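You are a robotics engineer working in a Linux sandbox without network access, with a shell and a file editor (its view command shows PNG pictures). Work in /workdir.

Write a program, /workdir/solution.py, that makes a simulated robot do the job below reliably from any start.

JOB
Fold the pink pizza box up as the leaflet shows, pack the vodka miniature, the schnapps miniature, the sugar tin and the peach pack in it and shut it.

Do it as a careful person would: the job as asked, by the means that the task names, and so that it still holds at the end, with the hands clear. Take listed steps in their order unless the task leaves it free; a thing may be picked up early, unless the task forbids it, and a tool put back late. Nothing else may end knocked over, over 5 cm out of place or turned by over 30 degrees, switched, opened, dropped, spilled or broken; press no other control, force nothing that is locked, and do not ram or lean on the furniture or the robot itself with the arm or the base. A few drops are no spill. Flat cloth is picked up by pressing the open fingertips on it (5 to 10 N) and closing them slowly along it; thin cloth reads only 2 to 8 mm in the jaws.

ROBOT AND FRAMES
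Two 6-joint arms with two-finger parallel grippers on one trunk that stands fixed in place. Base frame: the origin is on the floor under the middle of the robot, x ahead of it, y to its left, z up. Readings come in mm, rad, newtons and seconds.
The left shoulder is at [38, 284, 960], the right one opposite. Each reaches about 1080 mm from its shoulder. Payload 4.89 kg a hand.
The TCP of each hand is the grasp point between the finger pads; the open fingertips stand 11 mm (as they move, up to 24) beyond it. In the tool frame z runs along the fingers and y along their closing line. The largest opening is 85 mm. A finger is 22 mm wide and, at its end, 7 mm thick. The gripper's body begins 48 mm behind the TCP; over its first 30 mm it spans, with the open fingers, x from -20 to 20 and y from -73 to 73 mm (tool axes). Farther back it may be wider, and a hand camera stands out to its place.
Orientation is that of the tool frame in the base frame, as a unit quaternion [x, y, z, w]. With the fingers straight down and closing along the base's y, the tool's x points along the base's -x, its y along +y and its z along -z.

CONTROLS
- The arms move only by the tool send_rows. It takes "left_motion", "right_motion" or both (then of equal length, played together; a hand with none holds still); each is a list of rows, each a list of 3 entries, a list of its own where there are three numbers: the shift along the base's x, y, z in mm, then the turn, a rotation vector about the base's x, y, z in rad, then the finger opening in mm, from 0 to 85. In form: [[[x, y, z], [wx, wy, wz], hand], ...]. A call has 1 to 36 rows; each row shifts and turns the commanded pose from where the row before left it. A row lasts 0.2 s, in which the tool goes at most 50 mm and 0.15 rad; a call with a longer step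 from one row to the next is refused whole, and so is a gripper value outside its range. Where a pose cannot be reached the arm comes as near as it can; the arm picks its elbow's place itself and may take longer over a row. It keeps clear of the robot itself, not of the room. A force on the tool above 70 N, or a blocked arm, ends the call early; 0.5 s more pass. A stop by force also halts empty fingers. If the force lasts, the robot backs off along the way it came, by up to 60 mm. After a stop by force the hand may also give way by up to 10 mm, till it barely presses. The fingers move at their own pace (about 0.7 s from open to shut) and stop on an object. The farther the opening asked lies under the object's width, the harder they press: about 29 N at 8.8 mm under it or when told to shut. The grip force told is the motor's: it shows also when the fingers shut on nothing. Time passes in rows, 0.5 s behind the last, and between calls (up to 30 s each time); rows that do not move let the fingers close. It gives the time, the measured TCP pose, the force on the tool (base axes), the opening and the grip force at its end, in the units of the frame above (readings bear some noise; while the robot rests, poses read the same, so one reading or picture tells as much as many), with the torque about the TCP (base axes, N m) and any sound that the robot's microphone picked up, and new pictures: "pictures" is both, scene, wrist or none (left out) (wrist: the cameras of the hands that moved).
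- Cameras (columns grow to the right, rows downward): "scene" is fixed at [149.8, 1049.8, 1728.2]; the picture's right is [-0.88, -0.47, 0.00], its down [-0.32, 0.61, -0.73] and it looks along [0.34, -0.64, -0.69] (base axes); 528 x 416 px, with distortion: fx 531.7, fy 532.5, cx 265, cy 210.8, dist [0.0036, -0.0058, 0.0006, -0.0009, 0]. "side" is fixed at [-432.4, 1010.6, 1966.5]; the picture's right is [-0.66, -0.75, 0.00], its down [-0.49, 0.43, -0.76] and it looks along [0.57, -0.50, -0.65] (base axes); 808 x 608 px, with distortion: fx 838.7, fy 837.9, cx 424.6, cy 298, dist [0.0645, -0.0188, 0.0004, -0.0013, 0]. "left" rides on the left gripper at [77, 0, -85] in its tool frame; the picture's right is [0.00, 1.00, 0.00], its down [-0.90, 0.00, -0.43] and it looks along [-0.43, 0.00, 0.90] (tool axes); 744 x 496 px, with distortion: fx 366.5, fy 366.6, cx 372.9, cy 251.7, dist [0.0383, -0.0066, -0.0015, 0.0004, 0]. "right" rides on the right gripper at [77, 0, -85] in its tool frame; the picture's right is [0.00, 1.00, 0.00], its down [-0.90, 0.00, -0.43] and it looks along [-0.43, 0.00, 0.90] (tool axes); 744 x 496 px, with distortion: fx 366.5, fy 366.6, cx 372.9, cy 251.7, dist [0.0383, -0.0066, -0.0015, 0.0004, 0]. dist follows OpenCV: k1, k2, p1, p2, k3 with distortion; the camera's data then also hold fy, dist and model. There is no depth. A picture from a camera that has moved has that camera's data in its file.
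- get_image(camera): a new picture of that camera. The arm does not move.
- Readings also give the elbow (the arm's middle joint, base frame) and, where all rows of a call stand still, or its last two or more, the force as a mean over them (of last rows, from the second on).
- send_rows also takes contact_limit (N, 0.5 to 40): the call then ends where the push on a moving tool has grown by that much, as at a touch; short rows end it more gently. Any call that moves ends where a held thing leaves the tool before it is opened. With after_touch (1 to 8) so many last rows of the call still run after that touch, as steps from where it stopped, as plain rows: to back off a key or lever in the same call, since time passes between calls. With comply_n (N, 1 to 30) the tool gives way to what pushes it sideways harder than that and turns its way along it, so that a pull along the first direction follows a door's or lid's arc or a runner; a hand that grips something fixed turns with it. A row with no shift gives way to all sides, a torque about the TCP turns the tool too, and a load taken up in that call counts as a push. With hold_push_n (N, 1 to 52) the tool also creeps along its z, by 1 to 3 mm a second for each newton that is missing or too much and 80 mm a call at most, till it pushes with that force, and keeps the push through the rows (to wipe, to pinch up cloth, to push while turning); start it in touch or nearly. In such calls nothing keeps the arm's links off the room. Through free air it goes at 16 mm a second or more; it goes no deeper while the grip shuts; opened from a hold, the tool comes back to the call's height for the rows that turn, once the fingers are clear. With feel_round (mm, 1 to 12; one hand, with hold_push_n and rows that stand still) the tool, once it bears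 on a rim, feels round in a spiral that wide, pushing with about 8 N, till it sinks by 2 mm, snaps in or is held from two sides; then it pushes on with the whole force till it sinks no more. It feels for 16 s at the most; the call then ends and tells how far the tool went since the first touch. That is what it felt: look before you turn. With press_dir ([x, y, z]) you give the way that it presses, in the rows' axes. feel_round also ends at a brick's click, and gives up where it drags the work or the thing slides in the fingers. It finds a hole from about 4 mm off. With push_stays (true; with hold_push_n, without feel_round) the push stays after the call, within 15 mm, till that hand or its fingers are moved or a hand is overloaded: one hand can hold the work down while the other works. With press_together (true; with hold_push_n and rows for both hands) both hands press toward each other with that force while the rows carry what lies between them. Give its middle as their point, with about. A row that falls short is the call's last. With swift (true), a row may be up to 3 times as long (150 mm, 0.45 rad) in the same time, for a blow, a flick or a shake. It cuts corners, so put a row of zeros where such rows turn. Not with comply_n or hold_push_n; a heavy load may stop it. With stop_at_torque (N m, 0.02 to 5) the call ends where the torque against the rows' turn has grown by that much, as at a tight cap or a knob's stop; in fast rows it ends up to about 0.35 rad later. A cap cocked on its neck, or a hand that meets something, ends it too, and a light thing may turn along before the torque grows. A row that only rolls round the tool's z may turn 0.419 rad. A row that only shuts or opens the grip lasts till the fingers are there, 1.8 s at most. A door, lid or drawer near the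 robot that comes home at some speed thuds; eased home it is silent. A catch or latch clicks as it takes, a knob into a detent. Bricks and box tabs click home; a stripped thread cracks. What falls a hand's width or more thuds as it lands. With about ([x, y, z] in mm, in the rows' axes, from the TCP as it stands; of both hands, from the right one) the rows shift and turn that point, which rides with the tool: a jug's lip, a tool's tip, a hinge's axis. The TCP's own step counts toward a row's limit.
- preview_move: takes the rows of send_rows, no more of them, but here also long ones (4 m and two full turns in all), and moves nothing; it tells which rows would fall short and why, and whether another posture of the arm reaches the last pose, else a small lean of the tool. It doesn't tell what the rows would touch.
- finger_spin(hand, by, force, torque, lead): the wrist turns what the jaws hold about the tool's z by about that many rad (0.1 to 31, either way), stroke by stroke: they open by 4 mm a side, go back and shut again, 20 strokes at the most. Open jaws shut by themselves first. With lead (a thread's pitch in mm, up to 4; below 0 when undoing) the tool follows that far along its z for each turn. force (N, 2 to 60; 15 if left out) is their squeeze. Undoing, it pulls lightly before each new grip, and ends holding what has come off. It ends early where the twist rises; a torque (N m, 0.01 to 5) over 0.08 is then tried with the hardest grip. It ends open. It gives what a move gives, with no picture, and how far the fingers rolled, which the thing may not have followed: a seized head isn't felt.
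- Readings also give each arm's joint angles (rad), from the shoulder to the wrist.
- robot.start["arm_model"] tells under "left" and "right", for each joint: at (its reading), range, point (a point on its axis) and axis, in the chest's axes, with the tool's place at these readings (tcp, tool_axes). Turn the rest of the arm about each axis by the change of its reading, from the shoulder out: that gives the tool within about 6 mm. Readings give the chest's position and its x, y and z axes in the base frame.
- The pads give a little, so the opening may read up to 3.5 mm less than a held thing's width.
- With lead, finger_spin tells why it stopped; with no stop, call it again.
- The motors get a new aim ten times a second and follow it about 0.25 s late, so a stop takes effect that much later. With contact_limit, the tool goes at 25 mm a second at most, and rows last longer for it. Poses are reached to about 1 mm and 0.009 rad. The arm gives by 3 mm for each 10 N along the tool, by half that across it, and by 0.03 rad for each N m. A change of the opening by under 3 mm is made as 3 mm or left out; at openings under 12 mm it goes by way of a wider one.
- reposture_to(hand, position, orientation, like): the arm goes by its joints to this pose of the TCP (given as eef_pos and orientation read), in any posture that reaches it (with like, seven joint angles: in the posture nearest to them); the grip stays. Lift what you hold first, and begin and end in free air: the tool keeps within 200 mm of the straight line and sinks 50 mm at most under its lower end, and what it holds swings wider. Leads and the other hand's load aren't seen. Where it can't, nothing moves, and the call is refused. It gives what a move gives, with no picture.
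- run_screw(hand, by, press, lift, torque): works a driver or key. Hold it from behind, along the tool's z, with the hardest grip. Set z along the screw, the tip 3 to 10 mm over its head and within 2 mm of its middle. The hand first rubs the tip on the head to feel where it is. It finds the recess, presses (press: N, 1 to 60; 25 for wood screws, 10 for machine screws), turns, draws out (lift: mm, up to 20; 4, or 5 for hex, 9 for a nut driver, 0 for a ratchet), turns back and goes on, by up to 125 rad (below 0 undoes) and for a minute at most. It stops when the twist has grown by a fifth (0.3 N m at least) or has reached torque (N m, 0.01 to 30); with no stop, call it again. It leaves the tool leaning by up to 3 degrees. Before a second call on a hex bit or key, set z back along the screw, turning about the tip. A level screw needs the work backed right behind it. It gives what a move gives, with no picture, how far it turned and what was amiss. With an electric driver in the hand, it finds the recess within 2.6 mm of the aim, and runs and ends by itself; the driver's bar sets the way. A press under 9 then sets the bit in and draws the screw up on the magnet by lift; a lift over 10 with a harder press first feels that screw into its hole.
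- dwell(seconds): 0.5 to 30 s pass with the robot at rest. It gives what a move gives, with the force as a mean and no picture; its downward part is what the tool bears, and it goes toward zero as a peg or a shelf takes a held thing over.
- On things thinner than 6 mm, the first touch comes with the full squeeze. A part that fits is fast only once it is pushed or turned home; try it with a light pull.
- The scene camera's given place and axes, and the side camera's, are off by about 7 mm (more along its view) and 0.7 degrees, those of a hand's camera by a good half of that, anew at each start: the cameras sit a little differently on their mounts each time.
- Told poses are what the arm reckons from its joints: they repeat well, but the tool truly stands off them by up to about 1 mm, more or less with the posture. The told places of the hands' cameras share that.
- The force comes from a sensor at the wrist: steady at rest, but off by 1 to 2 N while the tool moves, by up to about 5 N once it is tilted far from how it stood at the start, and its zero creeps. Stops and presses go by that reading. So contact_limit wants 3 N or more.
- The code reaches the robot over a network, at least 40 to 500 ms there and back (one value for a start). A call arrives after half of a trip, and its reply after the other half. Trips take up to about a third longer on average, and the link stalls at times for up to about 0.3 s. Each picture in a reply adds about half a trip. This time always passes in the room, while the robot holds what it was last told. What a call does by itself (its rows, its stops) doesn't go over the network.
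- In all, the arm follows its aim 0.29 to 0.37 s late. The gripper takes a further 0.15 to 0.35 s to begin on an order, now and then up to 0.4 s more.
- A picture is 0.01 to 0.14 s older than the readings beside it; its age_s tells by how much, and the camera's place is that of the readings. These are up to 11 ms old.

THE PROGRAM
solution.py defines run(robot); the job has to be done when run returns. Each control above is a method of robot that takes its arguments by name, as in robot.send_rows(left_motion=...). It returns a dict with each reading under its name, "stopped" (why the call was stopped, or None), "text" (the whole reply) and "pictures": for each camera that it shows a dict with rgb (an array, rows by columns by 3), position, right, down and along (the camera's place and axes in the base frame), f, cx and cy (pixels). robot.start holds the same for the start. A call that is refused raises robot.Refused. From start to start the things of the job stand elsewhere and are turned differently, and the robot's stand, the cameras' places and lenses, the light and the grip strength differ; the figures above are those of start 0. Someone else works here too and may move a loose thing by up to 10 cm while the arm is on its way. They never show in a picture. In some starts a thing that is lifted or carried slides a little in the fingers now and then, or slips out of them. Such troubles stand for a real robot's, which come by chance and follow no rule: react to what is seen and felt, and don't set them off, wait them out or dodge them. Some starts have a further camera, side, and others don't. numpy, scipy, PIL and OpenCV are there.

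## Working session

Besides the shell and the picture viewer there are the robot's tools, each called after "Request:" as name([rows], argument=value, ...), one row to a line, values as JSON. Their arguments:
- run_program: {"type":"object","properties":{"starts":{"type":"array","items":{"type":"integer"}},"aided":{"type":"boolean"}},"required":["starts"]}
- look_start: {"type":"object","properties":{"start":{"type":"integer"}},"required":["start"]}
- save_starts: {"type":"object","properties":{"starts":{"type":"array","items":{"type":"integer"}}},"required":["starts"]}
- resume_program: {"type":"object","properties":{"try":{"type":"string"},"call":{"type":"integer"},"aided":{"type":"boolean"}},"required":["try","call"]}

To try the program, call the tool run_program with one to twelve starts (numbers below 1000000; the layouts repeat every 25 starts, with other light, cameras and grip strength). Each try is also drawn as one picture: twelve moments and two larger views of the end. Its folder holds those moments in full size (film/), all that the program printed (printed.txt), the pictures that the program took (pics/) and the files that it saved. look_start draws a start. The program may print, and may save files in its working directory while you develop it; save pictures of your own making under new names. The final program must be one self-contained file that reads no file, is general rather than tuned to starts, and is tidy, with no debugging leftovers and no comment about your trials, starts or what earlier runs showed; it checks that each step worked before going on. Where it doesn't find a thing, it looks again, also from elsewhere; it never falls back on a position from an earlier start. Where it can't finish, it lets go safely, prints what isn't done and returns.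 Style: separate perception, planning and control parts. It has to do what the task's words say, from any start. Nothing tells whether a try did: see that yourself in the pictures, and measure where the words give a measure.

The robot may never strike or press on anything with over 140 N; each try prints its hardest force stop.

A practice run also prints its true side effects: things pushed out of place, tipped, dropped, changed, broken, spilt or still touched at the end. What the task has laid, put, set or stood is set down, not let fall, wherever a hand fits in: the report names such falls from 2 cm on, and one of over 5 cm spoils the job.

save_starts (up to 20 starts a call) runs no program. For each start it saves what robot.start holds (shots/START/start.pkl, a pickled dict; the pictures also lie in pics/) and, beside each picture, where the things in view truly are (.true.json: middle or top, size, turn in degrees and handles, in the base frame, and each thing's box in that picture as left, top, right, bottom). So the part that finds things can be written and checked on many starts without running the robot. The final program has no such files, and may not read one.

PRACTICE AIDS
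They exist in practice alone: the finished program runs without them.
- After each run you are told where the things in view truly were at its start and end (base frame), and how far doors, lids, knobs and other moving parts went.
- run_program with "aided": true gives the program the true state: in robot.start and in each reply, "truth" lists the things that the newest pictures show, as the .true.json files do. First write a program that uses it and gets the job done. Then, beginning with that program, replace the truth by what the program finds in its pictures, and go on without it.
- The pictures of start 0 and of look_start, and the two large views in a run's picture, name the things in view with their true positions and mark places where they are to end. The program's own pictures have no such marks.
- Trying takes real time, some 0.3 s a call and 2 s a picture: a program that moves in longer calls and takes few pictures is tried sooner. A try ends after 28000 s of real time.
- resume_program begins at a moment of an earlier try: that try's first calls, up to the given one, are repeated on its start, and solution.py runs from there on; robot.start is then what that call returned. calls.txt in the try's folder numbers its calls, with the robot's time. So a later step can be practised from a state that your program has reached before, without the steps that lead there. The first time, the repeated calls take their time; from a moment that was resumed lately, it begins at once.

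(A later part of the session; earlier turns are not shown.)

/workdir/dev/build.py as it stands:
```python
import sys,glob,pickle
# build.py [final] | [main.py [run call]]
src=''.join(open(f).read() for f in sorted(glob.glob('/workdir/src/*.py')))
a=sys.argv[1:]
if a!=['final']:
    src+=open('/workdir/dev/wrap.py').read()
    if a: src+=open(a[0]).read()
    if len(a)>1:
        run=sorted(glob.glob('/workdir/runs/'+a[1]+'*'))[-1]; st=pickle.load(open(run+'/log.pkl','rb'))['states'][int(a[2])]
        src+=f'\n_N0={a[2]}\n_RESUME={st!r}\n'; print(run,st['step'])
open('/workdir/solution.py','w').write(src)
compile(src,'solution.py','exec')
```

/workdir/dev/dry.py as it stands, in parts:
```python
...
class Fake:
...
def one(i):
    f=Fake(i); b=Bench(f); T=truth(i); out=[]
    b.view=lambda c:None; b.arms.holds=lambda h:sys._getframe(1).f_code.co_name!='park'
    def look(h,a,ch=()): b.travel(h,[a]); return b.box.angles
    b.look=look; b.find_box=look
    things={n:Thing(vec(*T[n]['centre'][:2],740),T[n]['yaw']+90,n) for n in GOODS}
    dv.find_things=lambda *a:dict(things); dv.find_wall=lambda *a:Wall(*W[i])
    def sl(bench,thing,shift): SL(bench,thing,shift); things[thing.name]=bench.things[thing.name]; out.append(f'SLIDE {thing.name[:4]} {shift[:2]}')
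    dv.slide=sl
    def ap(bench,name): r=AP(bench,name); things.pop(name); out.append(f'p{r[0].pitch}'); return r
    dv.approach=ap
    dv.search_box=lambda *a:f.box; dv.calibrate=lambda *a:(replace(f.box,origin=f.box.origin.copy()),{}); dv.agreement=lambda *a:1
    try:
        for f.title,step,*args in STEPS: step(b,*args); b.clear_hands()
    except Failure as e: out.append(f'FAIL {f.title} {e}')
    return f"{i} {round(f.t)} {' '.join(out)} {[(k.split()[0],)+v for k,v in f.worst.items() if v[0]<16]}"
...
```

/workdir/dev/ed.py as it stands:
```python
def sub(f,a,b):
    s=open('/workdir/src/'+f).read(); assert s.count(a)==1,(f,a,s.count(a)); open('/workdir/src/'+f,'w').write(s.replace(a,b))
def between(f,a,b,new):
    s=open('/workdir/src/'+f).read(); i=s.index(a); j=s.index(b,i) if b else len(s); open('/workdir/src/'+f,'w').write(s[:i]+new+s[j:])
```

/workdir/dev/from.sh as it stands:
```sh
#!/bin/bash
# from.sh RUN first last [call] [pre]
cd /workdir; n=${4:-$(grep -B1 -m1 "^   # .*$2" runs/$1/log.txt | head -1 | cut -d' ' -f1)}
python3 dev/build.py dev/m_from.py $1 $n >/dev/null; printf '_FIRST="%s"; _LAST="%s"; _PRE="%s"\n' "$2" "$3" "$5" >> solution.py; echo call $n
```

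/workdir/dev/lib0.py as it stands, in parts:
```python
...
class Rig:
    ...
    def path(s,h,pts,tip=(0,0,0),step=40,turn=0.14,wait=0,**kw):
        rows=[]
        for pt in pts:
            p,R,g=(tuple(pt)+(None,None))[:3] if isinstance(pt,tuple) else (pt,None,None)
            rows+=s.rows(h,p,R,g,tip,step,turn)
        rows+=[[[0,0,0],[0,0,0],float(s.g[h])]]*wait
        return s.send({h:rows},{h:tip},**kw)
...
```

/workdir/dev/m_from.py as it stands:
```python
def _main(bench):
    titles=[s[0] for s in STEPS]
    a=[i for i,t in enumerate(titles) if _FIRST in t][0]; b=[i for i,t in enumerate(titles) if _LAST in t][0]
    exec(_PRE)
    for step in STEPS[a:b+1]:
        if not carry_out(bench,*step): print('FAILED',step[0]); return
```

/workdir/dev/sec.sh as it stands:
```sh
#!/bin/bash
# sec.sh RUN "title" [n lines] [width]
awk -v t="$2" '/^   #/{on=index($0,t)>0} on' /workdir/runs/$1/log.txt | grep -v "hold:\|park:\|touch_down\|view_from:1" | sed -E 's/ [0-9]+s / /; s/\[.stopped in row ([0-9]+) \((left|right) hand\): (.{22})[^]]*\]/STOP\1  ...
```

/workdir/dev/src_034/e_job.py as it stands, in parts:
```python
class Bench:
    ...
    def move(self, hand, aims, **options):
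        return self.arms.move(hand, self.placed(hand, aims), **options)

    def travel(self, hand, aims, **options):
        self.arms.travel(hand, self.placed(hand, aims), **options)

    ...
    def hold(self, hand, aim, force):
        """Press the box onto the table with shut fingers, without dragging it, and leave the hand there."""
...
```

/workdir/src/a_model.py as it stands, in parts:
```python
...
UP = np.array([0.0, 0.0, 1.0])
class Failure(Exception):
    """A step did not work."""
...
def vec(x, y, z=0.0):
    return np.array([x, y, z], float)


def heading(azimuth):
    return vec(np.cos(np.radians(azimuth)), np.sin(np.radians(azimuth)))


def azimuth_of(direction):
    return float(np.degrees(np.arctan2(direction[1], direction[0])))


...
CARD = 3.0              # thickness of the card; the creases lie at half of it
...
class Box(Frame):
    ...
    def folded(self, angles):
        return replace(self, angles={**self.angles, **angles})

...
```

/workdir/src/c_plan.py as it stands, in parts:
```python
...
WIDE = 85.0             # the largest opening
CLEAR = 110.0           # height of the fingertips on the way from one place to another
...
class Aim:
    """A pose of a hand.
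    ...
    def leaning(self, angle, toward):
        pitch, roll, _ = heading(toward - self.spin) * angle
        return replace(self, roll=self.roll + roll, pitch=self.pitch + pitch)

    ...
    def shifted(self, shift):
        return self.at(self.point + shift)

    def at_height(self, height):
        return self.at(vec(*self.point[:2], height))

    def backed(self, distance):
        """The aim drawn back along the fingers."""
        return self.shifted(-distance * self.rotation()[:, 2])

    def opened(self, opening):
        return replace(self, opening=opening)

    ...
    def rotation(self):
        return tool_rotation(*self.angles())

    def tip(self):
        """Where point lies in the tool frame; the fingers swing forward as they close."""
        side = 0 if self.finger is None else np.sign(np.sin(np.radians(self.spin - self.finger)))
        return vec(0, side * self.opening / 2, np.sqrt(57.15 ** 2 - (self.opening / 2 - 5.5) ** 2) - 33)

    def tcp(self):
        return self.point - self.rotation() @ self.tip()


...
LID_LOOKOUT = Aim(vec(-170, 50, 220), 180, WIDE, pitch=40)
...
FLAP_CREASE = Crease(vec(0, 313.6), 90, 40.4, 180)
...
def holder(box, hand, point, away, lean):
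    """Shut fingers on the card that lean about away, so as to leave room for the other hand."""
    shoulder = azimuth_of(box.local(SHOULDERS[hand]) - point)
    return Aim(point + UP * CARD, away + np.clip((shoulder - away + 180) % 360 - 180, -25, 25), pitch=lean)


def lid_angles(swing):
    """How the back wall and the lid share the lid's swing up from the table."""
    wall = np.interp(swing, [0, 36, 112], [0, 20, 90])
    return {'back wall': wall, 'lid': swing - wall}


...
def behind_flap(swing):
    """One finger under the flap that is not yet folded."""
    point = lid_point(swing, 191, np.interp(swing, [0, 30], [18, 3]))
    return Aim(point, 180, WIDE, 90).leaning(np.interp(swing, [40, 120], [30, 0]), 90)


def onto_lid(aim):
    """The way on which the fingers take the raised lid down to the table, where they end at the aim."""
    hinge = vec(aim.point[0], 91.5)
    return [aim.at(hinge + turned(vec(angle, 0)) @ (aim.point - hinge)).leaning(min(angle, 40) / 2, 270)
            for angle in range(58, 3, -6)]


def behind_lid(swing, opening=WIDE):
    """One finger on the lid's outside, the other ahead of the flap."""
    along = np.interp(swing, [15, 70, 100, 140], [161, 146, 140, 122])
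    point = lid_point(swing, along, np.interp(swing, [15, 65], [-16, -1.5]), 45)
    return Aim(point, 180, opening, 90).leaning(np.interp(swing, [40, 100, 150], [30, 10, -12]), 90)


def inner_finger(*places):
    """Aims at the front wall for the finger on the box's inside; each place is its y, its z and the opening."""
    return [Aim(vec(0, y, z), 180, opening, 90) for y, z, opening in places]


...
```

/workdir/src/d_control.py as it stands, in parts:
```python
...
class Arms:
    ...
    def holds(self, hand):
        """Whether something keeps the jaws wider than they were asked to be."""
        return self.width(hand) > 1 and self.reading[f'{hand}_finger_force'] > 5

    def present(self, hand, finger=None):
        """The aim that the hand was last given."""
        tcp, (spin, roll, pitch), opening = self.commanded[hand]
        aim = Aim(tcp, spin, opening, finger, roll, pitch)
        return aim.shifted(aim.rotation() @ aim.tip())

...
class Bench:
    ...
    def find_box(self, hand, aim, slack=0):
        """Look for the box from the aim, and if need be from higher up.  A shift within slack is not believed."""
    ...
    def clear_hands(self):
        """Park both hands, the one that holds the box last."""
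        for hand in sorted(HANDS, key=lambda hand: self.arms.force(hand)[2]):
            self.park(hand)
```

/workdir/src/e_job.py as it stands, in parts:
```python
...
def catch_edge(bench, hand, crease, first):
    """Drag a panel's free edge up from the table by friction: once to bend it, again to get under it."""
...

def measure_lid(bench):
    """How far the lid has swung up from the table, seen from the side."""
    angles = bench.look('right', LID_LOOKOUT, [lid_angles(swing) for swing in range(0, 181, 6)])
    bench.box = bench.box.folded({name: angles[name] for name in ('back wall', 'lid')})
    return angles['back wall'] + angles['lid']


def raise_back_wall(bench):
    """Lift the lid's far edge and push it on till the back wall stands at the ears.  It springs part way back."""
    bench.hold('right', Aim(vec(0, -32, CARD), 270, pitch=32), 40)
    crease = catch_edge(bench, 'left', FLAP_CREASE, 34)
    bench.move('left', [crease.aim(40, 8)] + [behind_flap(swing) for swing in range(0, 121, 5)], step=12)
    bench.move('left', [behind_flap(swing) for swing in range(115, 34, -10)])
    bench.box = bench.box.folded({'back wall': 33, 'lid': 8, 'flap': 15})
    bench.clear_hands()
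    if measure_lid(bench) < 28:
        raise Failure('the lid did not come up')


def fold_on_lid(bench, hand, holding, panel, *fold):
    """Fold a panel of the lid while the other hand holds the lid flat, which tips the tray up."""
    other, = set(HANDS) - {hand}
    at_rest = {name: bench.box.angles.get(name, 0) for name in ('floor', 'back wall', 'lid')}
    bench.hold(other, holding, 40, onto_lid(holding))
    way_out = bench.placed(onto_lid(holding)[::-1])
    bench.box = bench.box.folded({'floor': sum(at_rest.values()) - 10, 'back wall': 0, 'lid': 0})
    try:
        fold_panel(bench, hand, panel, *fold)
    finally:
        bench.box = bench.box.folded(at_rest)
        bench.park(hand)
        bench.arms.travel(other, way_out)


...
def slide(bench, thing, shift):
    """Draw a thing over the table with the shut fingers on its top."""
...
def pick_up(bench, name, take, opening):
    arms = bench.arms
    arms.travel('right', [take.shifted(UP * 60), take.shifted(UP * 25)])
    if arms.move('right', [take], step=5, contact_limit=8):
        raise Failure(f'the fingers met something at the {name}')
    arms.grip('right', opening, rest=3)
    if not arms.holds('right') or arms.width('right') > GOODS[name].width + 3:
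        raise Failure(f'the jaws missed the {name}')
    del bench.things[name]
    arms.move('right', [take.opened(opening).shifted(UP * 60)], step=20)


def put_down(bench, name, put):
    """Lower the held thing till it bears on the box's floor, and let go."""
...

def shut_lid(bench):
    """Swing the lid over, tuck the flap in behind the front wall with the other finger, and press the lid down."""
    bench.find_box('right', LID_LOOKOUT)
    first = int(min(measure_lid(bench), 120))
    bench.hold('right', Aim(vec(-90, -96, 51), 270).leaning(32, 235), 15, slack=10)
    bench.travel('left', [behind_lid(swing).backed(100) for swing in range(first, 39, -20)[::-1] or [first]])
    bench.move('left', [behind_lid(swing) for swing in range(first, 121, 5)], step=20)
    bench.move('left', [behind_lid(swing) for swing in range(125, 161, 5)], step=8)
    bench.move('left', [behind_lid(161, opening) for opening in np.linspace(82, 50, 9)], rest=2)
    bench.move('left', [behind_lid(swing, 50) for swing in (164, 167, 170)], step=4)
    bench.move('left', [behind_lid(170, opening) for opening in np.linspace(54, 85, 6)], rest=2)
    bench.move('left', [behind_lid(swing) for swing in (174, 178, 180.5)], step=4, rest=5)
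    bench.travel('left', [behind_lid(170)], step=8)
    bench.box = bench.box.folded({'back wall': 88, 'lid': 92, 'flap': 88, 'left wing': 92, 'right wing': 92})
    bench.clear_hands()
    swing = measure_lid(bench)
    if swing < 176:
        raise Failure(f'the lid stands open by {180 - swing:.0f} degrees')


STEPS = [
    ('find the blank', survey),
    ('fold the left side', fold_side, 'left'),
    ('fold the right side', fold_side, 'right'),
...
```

```bash
cd /workdir && sed -i 's/    b.look=look; b.find_box=look/    b.look=look; b.find_box=look; b.box_has_moved=lambda:False/' dev/dry.py && time python3 dev/dry.py | cut -c1-330; dev/from.sh 037_start12 raise shut $(grep -B1 -m1 "^   # .*right wing" runs/037_start12/log.txt | head -1 | cut -d' ' -f1)
```

```text
0 800 p0 p0 p10 p0 [('arm', 4, 'raise the back wall>raise_back_wall:4 lfing-w3'), ('arm', 11, 'fold the left wing>park:9 rcam-w2'), ('arm', 6, 'shut the lid>shut_lid:11 lcam-knuck')]
1 834 p15 p0 p5 SLIDE peac [-56.4  20.5] p25 [('arm', 4, 'raise the back wall>raise_back_wall:4 lfing-w3'), ('arm', 15, 'fold the left wing>park:9 rcam-w2'), ('arm', 6, 'shut the lid>shut_lid:11 lcam-knuck')]
2 833 p25 p0 p15 p0 [('arm', 4, 'raise the back wall>raise_back_wall:4 lfing-w3'), ('arm', 6, 'shut the lid>shut_lid:11 lcam-knuck')]
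3 815 p0 p10 p20 p5 [('arm', 4, 'raise the back wall>raise_back_wall:4 lfing-w3'), ('arm', 6, 'shut the lid>shut_lid:11 lcam-knuck')]
4 835 p0 p0 SLIDE suga [-37.6  13.7] p30 p30 [('arm', 4, 'raise the back wall>raise_back_wall:4 lfing-w3'), ('arm', 6, 'shut the lid>shut_lid:11 lcam-knuck')]
5 811 p0 p0 p20 p20 [('arm', 4, 'raise the back wall>raise_back_wall:4 lfing-w3'), ('arm', 6, 'shut the lid>shut_lid:11 lcam-knuck')]
6 812 p0 p0 p15 p15 [('arm', 4, 'raise the back wall>raise_back_wall:4 lfing-w3'), ('arm', 11, 'fold the left wing>park:9 rcam-w2'), ('arm', 6, 'shut the lid>shut_lid:11 lcam-knuck')]
7 815 p30 p0 p10 p10 [('arm', 4, 'raise the back wall>raise_back_wall:4 lfing-w3'), ('arm', 14, 'fold the left wing>park:9 rcam-w2'), ('arm', 6, 'shut the lid>shut_lid:11 lcam-knuck')]
8 823 p0 p0 p5 p5 [('arm', 4, 'raise the back wall>raise_back_wall:4 lfing-w3'), ('arm', 11, 'fold the left wing>park:9 rcam-w2'), ('arm', 6, 'shut the lid>shut_lid:11 lcam-knuck')]
9 814 p0 p10 p5 p30 [('arm', 4, 'raise the back wall>raise_back_wall:4 lfing-w3'), ('arm', 6, 'shut the lid>shut_lid:11 lcam-knuck')]
10 815 p20 p5 p0 p5 [('arm', -11, 'raise the back wall>raise_back_wall:4 lcam-w2'), ('arm', 6, 'shut the lid>shut_lid:11 lcam-knuck')]
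11 828 p0 p5 p0 p10 [('arm', 4, 'raise the back wall>raise_back_wall:4 lfing-w3'), ('arm', 10, 'fold the left wing>park:9 rcam-w2'), ('arm', -1, 'shut the lid>shut_lid:11 lcam-knuck')]
12 817 p0 p0 p20 p20 [('arm', 4, 'raise the back wall>raise_back_wall:4 lfing-w3'), ('arm', 6, 'shut the lid>shut_lid:11 lcam-knuck')]
13 848 SLIDE vodk [-40.   0.] p20 p5 p10 SLIDE peac [-131.6   47.9] p20 [('arm', 4, 'raise the back wall>raise_back_wall:4 lfing-w3'), ('arm', 6, 'shut the lid>shut_lid:11 lcam-knuck')]
14 820 p0 p5 p5 p30 [('arm', 2, 'raise the back wall>raise_back_wall:4 lfing-w3'), ('arm', 2, 'shut the lid>shut_lid:11 lcam-knuck')]
15 816 p0 p0 p15 SLIDE peac [-37.6  13.7] p30 [('arm', 4, 'raise the back wall>raise_back_wall:4 lfing-w3'), ('arm', 12, 'fold the left wing>park:9 rcam-w2'), ('arm', 6, 'shut the lid>shut_lid:11 lcam-knuck')]
16 810 p0 p0 p15 p10 [('arm', 4, 'raise the back wall>raise_back_wall:4 lfing-w3'), ('arm', 6, 'shut the lid>shut_lid:11 lcam-knuck')]
17 805 p0 p0 p15 p5 [('arm', 4, 'raise the back wall>raise_back_wall:4 lfing-w3'), ('arm', 6, 'shut the lid>shut_lid:11 lcam-knuck')]
18 871 p0 p10 SLIDE suga [-30.6 -25.7] p30 SLIDE peac [-84.3  70.7] p15 [('arm', 4, 'raise the back wall>raise_back_wall:4 lfing-w3'), ('arm', -1, 'shut the lid>park:9 lcam-knuck')]
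19 821 p0 p0 p25 p10 [('arm', 4, 'raise the back wall>raise_back_wall:4 lfing-w3'), ('arm', 6, 'shut the lid>shut_lid:11 lcam-knuck')]
20 838 p0 p10 SLIDE suga [-37.6  13.7] p25 p20 [('arm', 12, 'raise the back wall>raise_back_wall:4 lfing-w3'), ('arm', 0, 'shut the lid>shut_lid:11 lcam-knuck')]
21 813 p0 p0 p10 p25 [('arm', 4, 'raise the back wall>raise_back_wall:4 lfing-w3'), ('arm', 6, 'shut the lid>shut_lid:11 lcam-knuck')]
22 818 p0 p10 p25 p15 [('arm', 2, 'raise the back wall>raise_back_wall:4 lfing-w3'), ('arm', 6, 'shut the lid>shut_lid:11 lcam-knuck')]
23 816 p0 p0 p25 p20 [('arm', 1, 'raise the back wall>raise_back_wall:4 lfing-w3'), ('arm', 6, 'shut the lid>shut_lid:11 lcam-knuck')]
24 812 p0 p5 p20 p0 [('arm', 4, 'raise the back wall>raise_back_wall:4 lfing-w3'), ('arm', 7, 'fold the left wing>park:9 rcam-w2'), ('arm', 6, 'shut the lid>shut_lid:11 lcam-knuck')]
call 181
real	0m20.865s
user	0m40.481s
sys	0m0.302s
```

```bash
cd /workdir && python3 - <<'E'
import sys; sys.path.insert(0,'dev')
from ed import *
sub('c_plan.py','''    return Aim(point, 180, WIDE, 90).leaning(np.interp(swing, [40, 120], [30, 0]), 90)''','''    opening, lean = np.interp(swing, [55, 100], [WIDE, 45]), np.interp(swing, [40, 115], [30, 8])
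    return Aim(point, 180, opening, 90).leaning(lean, 90)''')
sub('e_job.py','range(0, 121, 5)], step=12)','range(0, 116, 5)], step=12)')
sub('e_job.py','range(115, 34, -10)','range(105, 34, -10)')
sub('c_plan.py','[-16, -1.5]), 45)','[-16, -1.5]), 55)')
E
python3 dev/dry.py | grep -v "\[\]$" | cut -c1-230; dev/from.sh 037_start12 raise shut 181
```

```text
0 798 p0 p0 p10 p0 [('arm', 11, 'fold the left wing>park:9 rcam-w2')]
1 833 p15 p0 p5 SLIDE peac [-56.4  20.5] p25 [('arm', 15, 'fold the left wing>park:9 rcam-w2')]
6 810 p0 p0 p15 p15 [('arm', 11, 'fold the left wing>park:9 rcam-w2')]
7 813 p30 p0 p10 p10 [('arm', 14, 'fold the left wing>park:9 rcam-w2')]
8 821 p0 p0 p5 p5 [('arm', 11, 'fold the left wing>park:9 rcam-w2')]
11 826 p0 p5 p0 p10 [('arm', 10, 'fold the left wing>park:9 rcam-w2'), ('arm', 5, 'shut the lid>shut_lid:10 lcam-knuck')]
14 818 p0 p5 p5 p30 [('arm', 8, 'shut the lid>shut_lid:11 lcam-knuck')]
15 814 p0 p0 p15 SLIDE peac [-37.6  13.7] p30 [('arm', 12, 'fold the left wing>park:9 rcam-w2')]
18 870 p0 p10 SLIDE suga [-30.6 -25.7] p30 SLIDE peac [-84.3  70.7] p15 [('arm', 5, 'shut the lid>park:9 lcam-knuck')]
20 836 p0 p10 SLIDE suga [-37.6  13.7] p25 p20 [('arm', 6, 'shut the lid>shut_lid:11 lcam-knuck')]
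24 810 p0 p5 p20 p0 [('arm', 7, 'fold the left wing>park:9 rcam-w2')]
call 181
```

Request:
resume_program(try="037_start12", call=181, aided=true)

```text
start 12: the program ran to its end; ended at 1192 s after 269 calls; force stops 0; side effects: none; picture: runs/039_start12/film.png
truly, at the start (base frame, mm): pink pizza box middle [634.0, 282.0, 741.0], turned 14.0 degrees; vodka miniature middle [716.0, -164.0, 750.0], turned -75.0 degrees; pink pizza box inside top [633.0, 284.0, 743.0], turned 14.0 degrees; schnapps miniature middle [796.0, 44.0, 750.0], turned -30.0 degrees; sugar tin middle [883.0, 133.0, 750.0], turned 177.0 degrees; peach pack middle [936.0, -112.0, 750.0], turned -157.0 degrees; pink pizza box back wall middle [605.0, 395.0, 741.0], turned to -0.0 degrees (shut 90.0, open 0.0); pink pizza box left side middle [512.0, 251.0, 741.0], turned to 0.0 degrees (shut 90.0, open 0.0); pink pizza box left back ear middle [483.0, 363.0, 741.0], turned to 0.0 degrees (shut 90.0, open 0.0); pink pizza box front wall middle [663.0, 169.0, 741.0], turned to -0.0 degrees (shut 90.0, open 0.0); pink pizza box right side middle [756.0, 313.0, 741.0], turned to 0.0 degrees (shut 90.0, open 0.0); pink pizza box inner wall middle [676.0, 116.0, 741.0], turned to 0.0 degrees (shut 90.0, open 0.0); pink pizza box right back ear middle [727.0, 425.0, 741.0], turned to 0.0 degrees (shut 90.0, open 0.0); pink pizza box left front ear middle [541.0, 137.0, 741.0], turned to -0.0 degrees (shut 90.0, open 0.0); pink pizza box lid middle [577.0, 502.0, 741.0], turned to 0.0 degrees (shut 90.0, open 0.0); pink pizza box wall top middle [670.0, 142.0, 741.0], turned to -0.0 degrees (shut 90.0, open 0.0)
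truly, at the end (base frame, mm): pink pizza box middle [658.0, 184.0, 741.0], turned 12.0 degrees; vodka miniature middle [612.0, 215.0, 753.0], turned -78.0 degrees; pink pizza box inside top [658.0, 186.0, 743.0], turned 12.0 degrees; schnapps miniature middle [625.0, 154.0, 753.0], turned -78.0 degrees; sugar tin middle [692.0, 234.0, 753.0], turned -171.0 degrees; peach pack middle [713.0, 169.0, 753.0], turned -79.0 degrees; pink pizza box lid flap middle [609.0, 417.0, 905.0], turned to 66.8 degrees (shut 90.0, open 0.0); pink pizza box left lid wing middle [527.0, 341.0, 834.0], turned to 92.9 degrees (shut 90.0, open 0.0); pink pizza box left front ear middle [606.0, 82.0, 766.0], turned to 89.6 degrees (shut 90.0, open 0.0); pink pizza box lid middle [618.0, 374.0, 820.0], turned to 38.6 degrees (shut 90.0, open 0.0); pink pizza box left side middle [559.0, 163.0, 766.0], turned to 90.0 degrees (shut 90.0, open 0.0); pink pizza box wall top middle [677.0, 97.0, 790.0], turned to 92.1 degrees (shut 90.0, open 0.0); pink pizza box front wall middle [677.0, 94.0, 766.0], turned to 89.4 degrees (shut 90.0, open 0.0); pink pizza box inner wall middle [676.0, 101.0, 766.0], turned to 87.0 degrees (shut 90.0, open 0.0); pink pizza box right lid wing middle [715.0, 381.0, 834.0], turned to 93.3 degrees (shut 90.0, open 0.0)
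truly, parts that move: pink pizza box back wall turns from 90 (shut) to 0 (open) degrees: -0 at the start, -0.1 to 90.6 on the way, 12.5 at the end; pink pizza box left side turns from 90 (shut) to 0 (open) degrees: 0 at the start, 0 to 90.5 on the way, 90 at the end; pink pizza box left back ear turns from 90 (shut) to 0 (open) degrees: 0 at the start, -12.8 to 156.1 on the way, 92.5 at the end; pink pizza box front wall turns from 90 (shut) to 0 (open) degrees: -0 at the start, -0 to 90.7 on the way, 89.4 at the end; pink pizza box right side turns from 90 (shut) to 0 (open) degrees: 0 at the start, 0 to 90.5 on the way, 90 at the end; pink pizza box inner wall turns from 90 (shut) to 0 (open) degrees: 0 at the start, 0 to 110.2 on the way, 87 at the end; pink pizza box right back ear turns from 90 (shut) to 0 (open) degrees: 0 at the start, -13 to 154.5 on the way, 91.4 at the end; pink pizza box left front ear turns from 90 (shut) to 0 (open) degrees: -0 at the start, -0 to 97 on the way, 89.6 at the end
Trying to raise the back wall: the lid did not come up.
Trying to pack the peach pack: the peach pack slipped out.
Trying to shut the lid: the lid stands open by 113 degrees.
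Trying to shut the lid: the lid stands open by 129 degrees.
Trying to shut the lid: the lid stands open by 129 degrees.
Trying to shut the lid: the lid stands open by 129 degrees.
FAILED shut the lid
calls 450 cpu 19
```

```bash
cd /workdir; dev/sec.sh 039_start12 "raise" 60 170; dev/sec.sh 039_start12 "right wing" 60 170; dev/sec.sh 039_start12 "peach" 60 190; dev/sec.sh 039_start12 "shut" 13 170
```

```text
   # raise the back wall cpu 0
183 view_from:2<find_box:3 PIC right err[-0.1 -2.2]-0.1
188 view_from:2<find_box:3 PIC left err[1. -3.2]+0.0
191 catch_edge:7<raise_back_wall:3 L[0.6 312.4 3.3] p-0 g85.1 F[-0.1 2.8 6. ] err[0.6 -0.2]-0.0
192 press:2<press:1 L[0.3 306.1 26.2] p-0 g85.7 F[0.9 18.3 1.4] err[0.7 -2.8]+0.0 LID=4 FL=14
193 catch_edge:9<raise_back_wall:3 L[0.9 311. 3.1] p-0 g85.1 F[0.2 1.5 3.1] err[0.7 -2.8]+0.0 LID=-0 FL=1
194 press:2<press:1 L[0.6 307. 23.2] p-0 g85.7 F[0.6 19.6 1.4] err[0.7 -3.]+0.0 LID=5 FL=5
195 raise_back_wall:4 L[0.2 123.8 239.8] p-0 g63.2 F[0.3 -0.3 -0.4] err[1.1 -5.9]-0.0
196 raise_back_wall:4 L[-0.3 -14.4 225.3] p0 g45.2 F[0.2 -0.3 0.1] err[1.1 -5.9]-0.0
197 raise_back_wall:5 L[0.1 255.7 151. ] p-0 g85.1 F[0.1 -1.6 -0.1] err[1.1 -5.7]-0.0
201 view_from:2<look:2 PIC right err[0.3 -5.]-0.1
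204 view_from:2<find_box:3 PIC right err[0. -0.7]+0.1
209 view_from:2<find_box:3 PIC left err[0.9 -4.6]+0.1
212 catch_edge:7<raise_back_wall:3 L[0.9 312.3 2.8] p0 g85.1 F[-0.2 2.9 5.9] err[0.9 -1.2]+0.1
213 press:2<press:1 L[0.5 291.3 25.5] p-0 g85.7 F[2.4 4.8 0.8] err[0.8 -1.4]+0.1 FL=58
214 catch_edge:9<raise_back_wall:3 L[0.8 312. 3.2] p-0 g85.1 F[-0.1 1.9 3.9] err[0.8 -1.4]+0.1 FL=26
215 press:2<press:1 L[0.6 291.7 22.1] p-0 g85.1 F[0.7 4.9 0.9] err[1. -1.5]+0.2 FL=56
216 raise_back_wall:4 L[0.6 125.2 239.9] p-0 g62.8 F[-0.5 0.2 -0.3] err[1.1 -1.4]+0.2 BW=58 LID=17 FL=32
217 raise_back_wall:4 L[-0.1 -13.4 225.1] p-0 g45.2 F[-0.2 0.7 0.7] err[1.1 -1.4]+0.2 BW=91 LID=22
218 raise_back_wall:5 L[0.1 256.7 151.1] p-0 g85.1 F[0.3 -1.2 -0.3] err[1. -1.5]+0.2 LID=6 FL=28
222 view_from:2<look:2 PIC right err[-0.1 -1.5]-0.1
   # fold the right wing cpu 2
225 view_from:2<find_box:3 PIC right err[-0. -1.1]+0.0
230 view_from:2<find_box:3 PIC left err[1.1 7.1]+0.2 tilt28
233 catch_edge:7<fold_panel:3 L[96.6 224.9 2.7] p-0 g85.1 F[3.3 -0.5 5.2] err[-0.2 6.9]-0.0 tilt28
234 press:2<press:1 L[86.8 225.1 26.7] p-0 g85.7 F[11.2 -1.7 0.9] err[-0.2 6.9]-0.0 tilt28 RW=36
235 catch_edge:9<fold_panel:3 L[95.1 225.4 3. ] p-0 g85.1 F[2.1 -0.4 3.4] err[-0.2 6.9]-0.0 tilt28 RW=13
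236 press:2<press:1 L[82.7 225.5 23.9] p0 g85.7 F[8.1 -1.3 0.3] err[-0.2 6.9]-0.0 tilt28 RW=46
237 fold_panel:6<fold_on_lid:8 L[88.5 225.4 31.8] p-0 g24.8 F[2.7 -0.5 -1.7] err[-0.2 6.9]-0.0 tilt28 RW=85
238 fold_panel:7<fold_on_lid:8 L[56.9 225.3 14.6] p-0 g24.5 F[0.1 -0.7 5.7] err[-0.2 6.9]-0.0 tilt28 RW=158
239 wait:1<fold_panel:9 L[56.7 225.4 14.2] p-0 g24.5 F[-0.1 -0.9 5. ]R[-55.1 224.9 7.6] p28 g0.0 F[-2.5 -1.1 38.8] err[-0.2 6.9]-0.0 tilt28 RW=159
240 fold_panel:10<fold_on_lid:8 L[99.3 225.6 111.7] p-0 g24.5 F[-0.1 -0.4 0.1] err[-0.2 6.9]-0.0 tilt28 RW=94
242 view_from:2<look:2 PIC left err[-0.2 6.9]-0.0 tilt28
244 fold_on_lid:12<fold_wing:3 R[-54.8 159.8 108.6] p36 g0.0 F[-1.1 0.5 0.3] err[0.3 -1.8]-0.0 LID=3
   # pack the peach pack cpu 11
337 view_from:2<find_box:3 PIC right err[-1.3 0.2]+0.0
338 see_things:2<approach:13 R[210.5 -345.4 72.7] p20 g64.4 F[-0. -1.4 -1.7] err[-0.7 0.6]+0.1
339 see_things:3<approach:13 PIC right err[-0.7 0.6]+0.1
340 pick_up:2<pack:3 R[211.2 -345.3 38.1] p20 g64.4 F[0.3 -2.2 -1.9] err[-0.7 0.6]+0.1
341 pick_up:3<pack:3 R[211.1 -345.3 12.6] p20 g64.4 F[0.5 -1.6 -1.6] err[-0.7 0.6]+0.1
342 grip:3<pick_up:5 R[211.8 -346.2 9.7] p20 g49.1/11 F[0.3 -1.4 -1.4] err[-0.7 0.6]+0.1
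343 pick_up:9<pack:3 R[211.1 -345.1 73.4] p20 g43.2 F[0.2 -1.8 -2.2] STOP4 the held thing left th err[-0.7 0.6]+0.1
344 put_down:5<pack:4 R[49.8 -25. 73.1] p20 g43.2 F[-0.2 -0.7 -0.7] err[-0.9 0.5]+0.2
345 box_has_moved:1<put_down:7 PIC scene err[-0.9 0.5]+0.2
348 view_from:2<find_box:3 PIC right err[-0.9 0.5]+0.2
349 see_things:2<locate:2 R[13.1 -239. 280.6] p0 g85.1 F[-0.9 -0.3 -1. ] err[-1.9 0.7]+0.1
350 see_things:3<locate:2 PIC right err[-1.9 0.7]+0.1
351 see_things:2<approach:13 R[208.7 -343.3 72.7] p20 g64.4 F[-0. -1.4 -1.7] err[-1.6 0.9]-0.1
352 see_things:3<approach:13 PIC right err[-1.6 0.9]-0.1
353 pick_up:2<pack:3 R[209.7 -342.5 37.8] p20 g64.4 F[-0.1 -1.3 -1.6] err[-1.6 0.9]-0.1
354 pick_up:3<pack:3 R[209.1 -343.4 12.9] p20 g64.4 F[0.4 -1.1 -1.6] err[-1.6 0.9]-0.1
355 grip:3<pick_up:5 R[209.8 -344.4 10. ] p20 g49.1/11 F[0.4 -1.4 -1.9] err[-1.6 0.9]-0.1
356 pick_up:9<pack:3 R[207.8 -343. 73.6] p20 g49.1/11 F[0.5 -1.8 -2.7] err[-1.6 0.9]-0.1 peac[207. -343. 74.]y280t0
357 put_down:5<pack:4 R[49.2 -25. 73.4] p20 g49.1/11 F[-0.2 -0.9 -1. ] err[-1.9 0.8]+0.1 peac[48. -26. 73.]y360t8
358 box_has_moved:1<put_down:7 PIC scene err[-1.9 0.8]+0.1
359 put_down:10<pack:4 R[49.1 -24.8 15.4] p20 g48.4/10 F[0. -0.8 -1.5] err[-1.9 0.8]+0.1 peac[49. -26. 17.]y360t5
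360 grip:3<put_down:14 R[48.7 -24.8 17. ] p20 g54.7 F[-0.2 -0.8 -1.1] err[-1.9 0.8]+0.1 peac[48. -25. 13.]y359t0
361 put_down:15<pack:4 R[48.6 -25.2 117.4] p20 g54.7 F[-0.6 -0.8 -1.7] err[-1.9 0.8]+0.1
   # shut the lid cpu 14
364 view_from:2<find_box:3 PIC right err[-1.9 0.8]+0.1
366 view_from:2<look:2 PIC right err[-0.8 -0.8]-0.1
368 view_from:2<find_box:3 PIC right err[-1. -0.7]-0.1
372 shut_lid:5 L[55. 298.5 182.1] p-0 g85.1 F[0.3 -1.5 -0.6] err[-0.8 -0.9]-0.1
373 shut_lid:6 L[55. -9.4 172. ] p0 g85.1 F[-0.7 0.8 1. ] err[-0.6 -0.9]+0.1 LID=25
374 shut_lid:7 L[54.5 -63.7 85.6] p-0 g85.1 F[-0.9 0.4 1.8] err[-0.6 -0.9]+0.1 LID=69
375 shut_lid:8 L[54.7 -47. 96. ] p0 g66.1/21 F[-3.4 0.1 11.9] err[-0.6 -0.9]+0.1 LID=66 FL=93
376 shut_lid:9 L[54.8 -54.6 81.4] p0 g74.0/23 F[-0.9 -5.6 15.3] err[-0.6 -0.9]+0.1 LID=75 FL=77
377 shut_lid:10 L[54.6 -67.9 71.1] p-0 g85.7 F[-2.4 6. 13.9] err[-0.6 -0.9]+0.1 LID=76 FL=61
378 shut_lid:11 L[55.8 -70.1 62.3] p0 g86.8 F[-6.3 9.1 40.4] err[0.4 -0.4]-0.4 LID=80 FL=43 vodk[-38. 39. 13.]y359t0 suga[45. 41. 13.]y266t0 peac[51. -27. 13.]y358t0
379 shut_lid:12 L[55.9 -69.2 67. ] p0 g86.0 F[3.7 0.2 3.4] err[0.4 -0.4]-0.4 FW=90 LID=79
383 view_from:2<look:2 PIC right err[1.4 1.3]-0.2
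```

View /workdir/runs/039_start12/film.png

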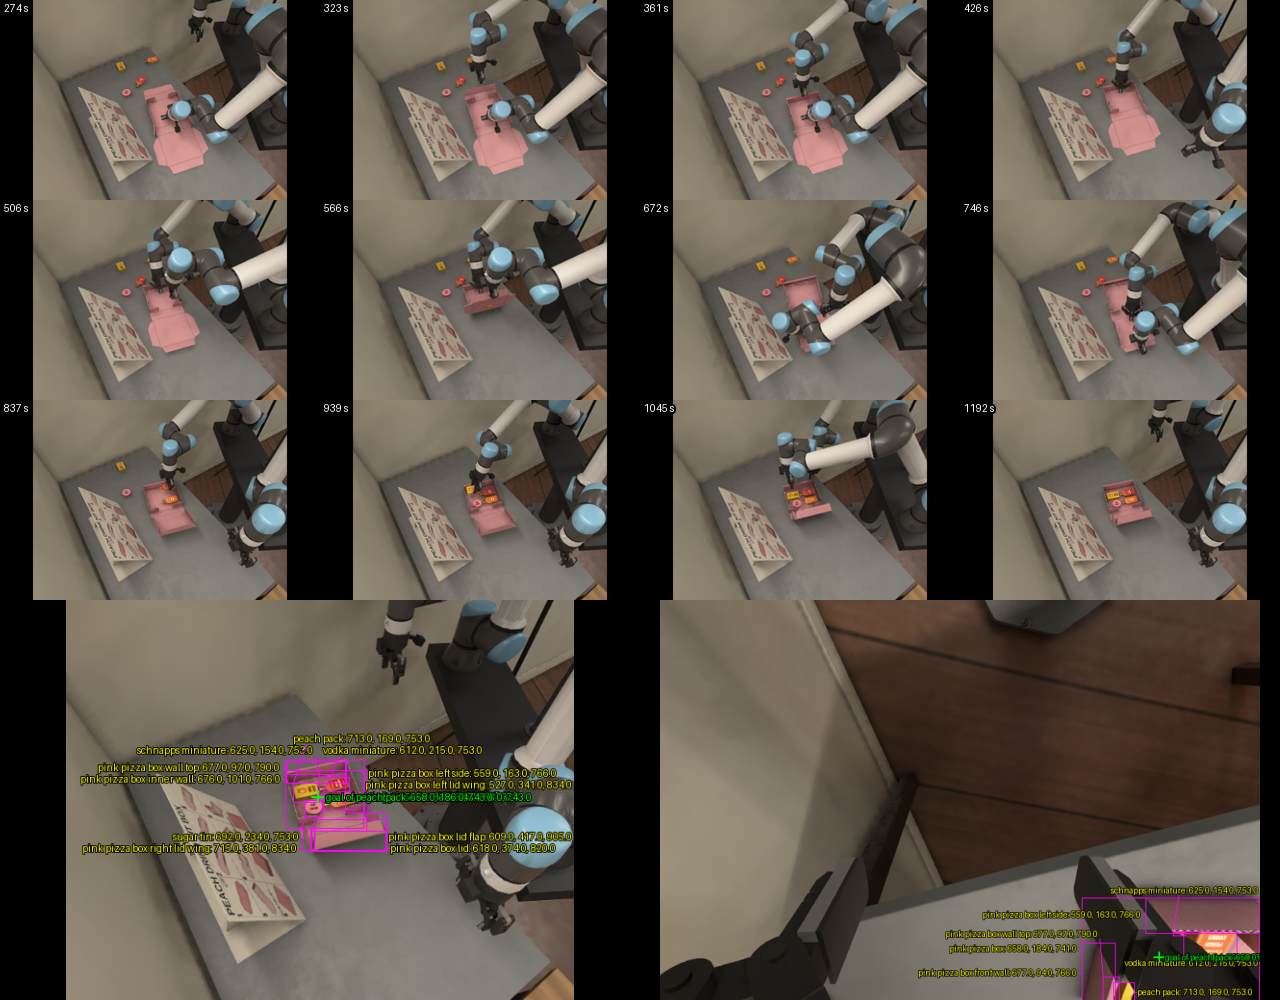

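```bash
cd /workdir && python3 - <<'E'
import sys; sys.path.insert(0,'dev')
from ed import *
between('c_plan.py','def lid_angles','def onto_lid','''def lid_angles(swing, set_in_lid=0.0):
    """How the back wall and the lid share the lid's swing up from the table, given the fold that stays in the lid."""
    wall = np.interp(swing - set_in_lid, [0, 36, 110], [0, 30, 90])
    return {'back wall': wall, 'lid': swing - wall}


def lid_point(swing, along, inside, x=0.0, set_in_lid=0.0):
    """A point along the lid from its hinge and inside of it."""
    hinge = vec(91.5, CARD / 2) + 49.1 * heading(lid_angles(swing, set_in_lid)['back wall'])
    y, z, _ = hinge + along * heading(swing) + inside * heading(swing + 90)
    return vec(x, y, z)


def behind_flap(swing):
    """One finger under the flap, which is only bent a little."""
    point = lid_point(swing, np.interp(swing, [0, 30], [202, 191]), 4)
    opening, lean = np.interp(swing, [55, 100], [WIDE, 45]), np.interp(swing, [40, 115], [30, 8])
    return Aim(point, 180, opening, 90).leaning(lean, 90)


''')
between('c_plan.py','def behind_lid','def inner_finger','''def behind_lid(swing, set_in_lid=0.0):
    """One finger on the lid's outside, the other ahead of the flap."""
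    along = np.interp(swing, [15, 70, 100, 140], [161, 146, 135, 111])
    point = lid_point(swing, along, np.interp(swing, [15, 65], [-16, -CARD / 2]), 55, set_in_lid)
    return Aim(point, 180, WIDE, 90).leaning(np.interp(swing, [40, 100, 150], [30, 10, 2]), 90)


def tucking(swing, fold):
    """One fingertip on the lid and one on its flap.  The hand rolls as the flap folds, so that neither has to slide."""
    aim = behind_lid(swing)
    along, inside, _ = vec(173, 0) + 26 * heading(fold) + CARD / 2 * heading(fold - 90)
    _, y, z = aim.point - lid_point(swing, along, inside)
    return Aim(aim.point, 180, np.hypot(y, z), 90).leaning(azimuth_of((y, z)), 270)


''')
between('e_job.py','def measure_lid','def fold_on_lid','''def measure_lid(bench):
    """How far the lid has swung up from the table, seen from the side."""
    changes = [lid_angles(swing, set_in_lid) for swing, set_in_lid in product(range(0, 181, 6), (0, 15, 30, 45))]
    angles = bench.look('right', LID_LOOKOUT, changes)
    bench.box = bench.box.folded({name: angles[name] for name in ('back wall', 'lid')})
    return angles['back wall'] + angles['lid']


def lift_far_edge(bench):
    """Bend the flap just enough for a finger to get under it."""
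    bench.hold('right', holder(bench.box, 'right', vec(0, 175), 270, 22), 40)
    crease = catch_edge(bench, 'left', FLAP_CREASE, 34)
    bench.move('left', [crease.aim(40, 8)] * 3 + [crease.aim(20, -8), crease.aim(20, -8).at_height(CLEAR)], step=15)
    bench.box = bench.box.folded({'back wall': 0, 'lid': 0, 'flap': 22})
    bench.arms.travel('right', [bench.arms.present('right').shifted(UP * (CLEAR + 20))])


def raise_back_wall(bench):
    """Lift the lid and push it on till the back wall stands at the ears.  It springs part of the way back."""
    lift_far_edge(bench)
    bench.hold('right', Aim(vec(0, -32, CARD), 270, pitch=32), 25)
    beside = behind_flap(0).shifted(vec(0, 16))
    bench.find_box('left', FLAP_CREASE.aim(0, -5).at_height(CLEAR))
    bench.travel('left', [beside.shifted(UP * 30), beside])
    bench.move('left', [behind_flap(swing) for swing in range(0, 116, 5)], step=12, rest=5)
    bench.move('left', [behind_flap(swing) for swing in range(105, 34, -10)])
    bench.box = bench.box.folded({'back wall': 33, 'lid': 6})
    bench.clear_hands()
    if measure_lid(bench) < 28:
        raise Failure('the lid did not come up')


''')
between('e_job.py','def shut_lid','STEPS = [','''def shut_lid(bench):
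    """Swing the lid over, tuck the flap in behind the front wall with the other finger, and press the lid down."""
    bench.find_box('right', LID_LOOKOUT)
    swing = measure_lid(bench)
    set_in_lid = np.clip(bench.box.angles['lid'] - lid_angles(swing)['lid'], 0, 45)
    way = [behind_lid(angle, set_in_lid) for angle in np.linspace(np.clip(swing - 6, 15, 150), 158, 26)]
    bench.hold('right', Aim(vec(-90, -96, 51), 270).leaning(32, 235), 15, slack=10)
    bench.travel('left', [way[0].backed(100).at_height(280), way[0].backed(100)])
    bench.move('left', way, step=15)
    tuck = [way[-1].opened(81)] + [tucking(160, fold) for fold in (70, 79, 87, 95, 103, 110)]
    bench.move('left', [aim for aim in tuck for _ in range(4)])       # slowly, since the jaws lag behind the arm
    bench.move('left', [tucking(angle, 110) for angle in (163, 166, 169.5)], step=3, rest=2)
    bench.move('left', [tucking(169.5, fold) for fold in (103, 95, 87, 79) for _ in range(4)])
    bench.move('left', [behind_lid(angle).opened(75) for angle in (170, 174, 178, 181)], step=4, rest=8)
    bench.travel('left', [behind_lid(170).opened(75)], step=8)
    bench.box = bench.box.folded({'back wall': 88, 'lid': 92})
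    bench.clear_hands()
    swing = measure_lid(bench)
    if swing < 176:
        raise Failure(f'the lid stands open by {180 - swing:.0f} degrees')


''')
sub('e_job.py','''    arms.move('right', [take.opened(opening).shifted(UP * 60)], step=20)
''','''    arms.move('right', [take.opened(opening).shifted(UP * 60)], step=20)
    if not arms.holds('right'):
        raise Failure(f'the {name} slipped out')
''')
E
python3 - <<'E'
import sys; sys.path.insert(0,'dev')
from dv import *
for s,f in [(160,f) for f in (70,79,87,95,103,110)]+[(169.5,f) for f in (110,95,79)]:
    a=tucking(s,f); R=a.rotation(); front=a.tcp()+R@(a.tip()*[1,-1,1]); print(s,f,a.point,round(a.opening,1),round(a.roll,1),front)
E
python3 dev/dry.py | grep -v "\[\]$" | sed "s/('arm', [0-9]*, 'fold the left wing>park:9 rcam-w2')//" | grep -v "\[\]$" | cut -c1-230; dev/from.sh 039_start12 shut shut
```

```text
160 70 [ 55.  -12.3  90. ] 76.6 -0.6 [ 55.  -88.9  90.8]
160 79 [ 55.  -12.3  90. ] 73.5 1.3 [ 55.  -85.7  88.3]
160 87 [ 55.  -12.3  90. ] 70.4 2.9 [ 55.  -82.6  86.4]
160 95 [ 55.  -12.3  90. ] 67.1 4.2 [ 55.  -79.2  85. ]
160 103 [ 55.  -12.3  90. ] 63.7 5.2 [ 55.  -75.7  84.1]
160 110 [ 55.  -12.3  90. ] 60.6 5.9 [ 55.  -72.6  83.8]
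169.5 110 [ 55.  -17.4  72.3] 60.6 15.4 [ 55.  -75.8  56.2]
169.5 95 [ 55.  -17.4  72.3] 67.1 13.7 [ 55.  -82.6  56.4]
169.5 79 [ 55.  -17.4  72.3] 73.5 10.8 [ 55.  -89.5  58.5]
call 362
```

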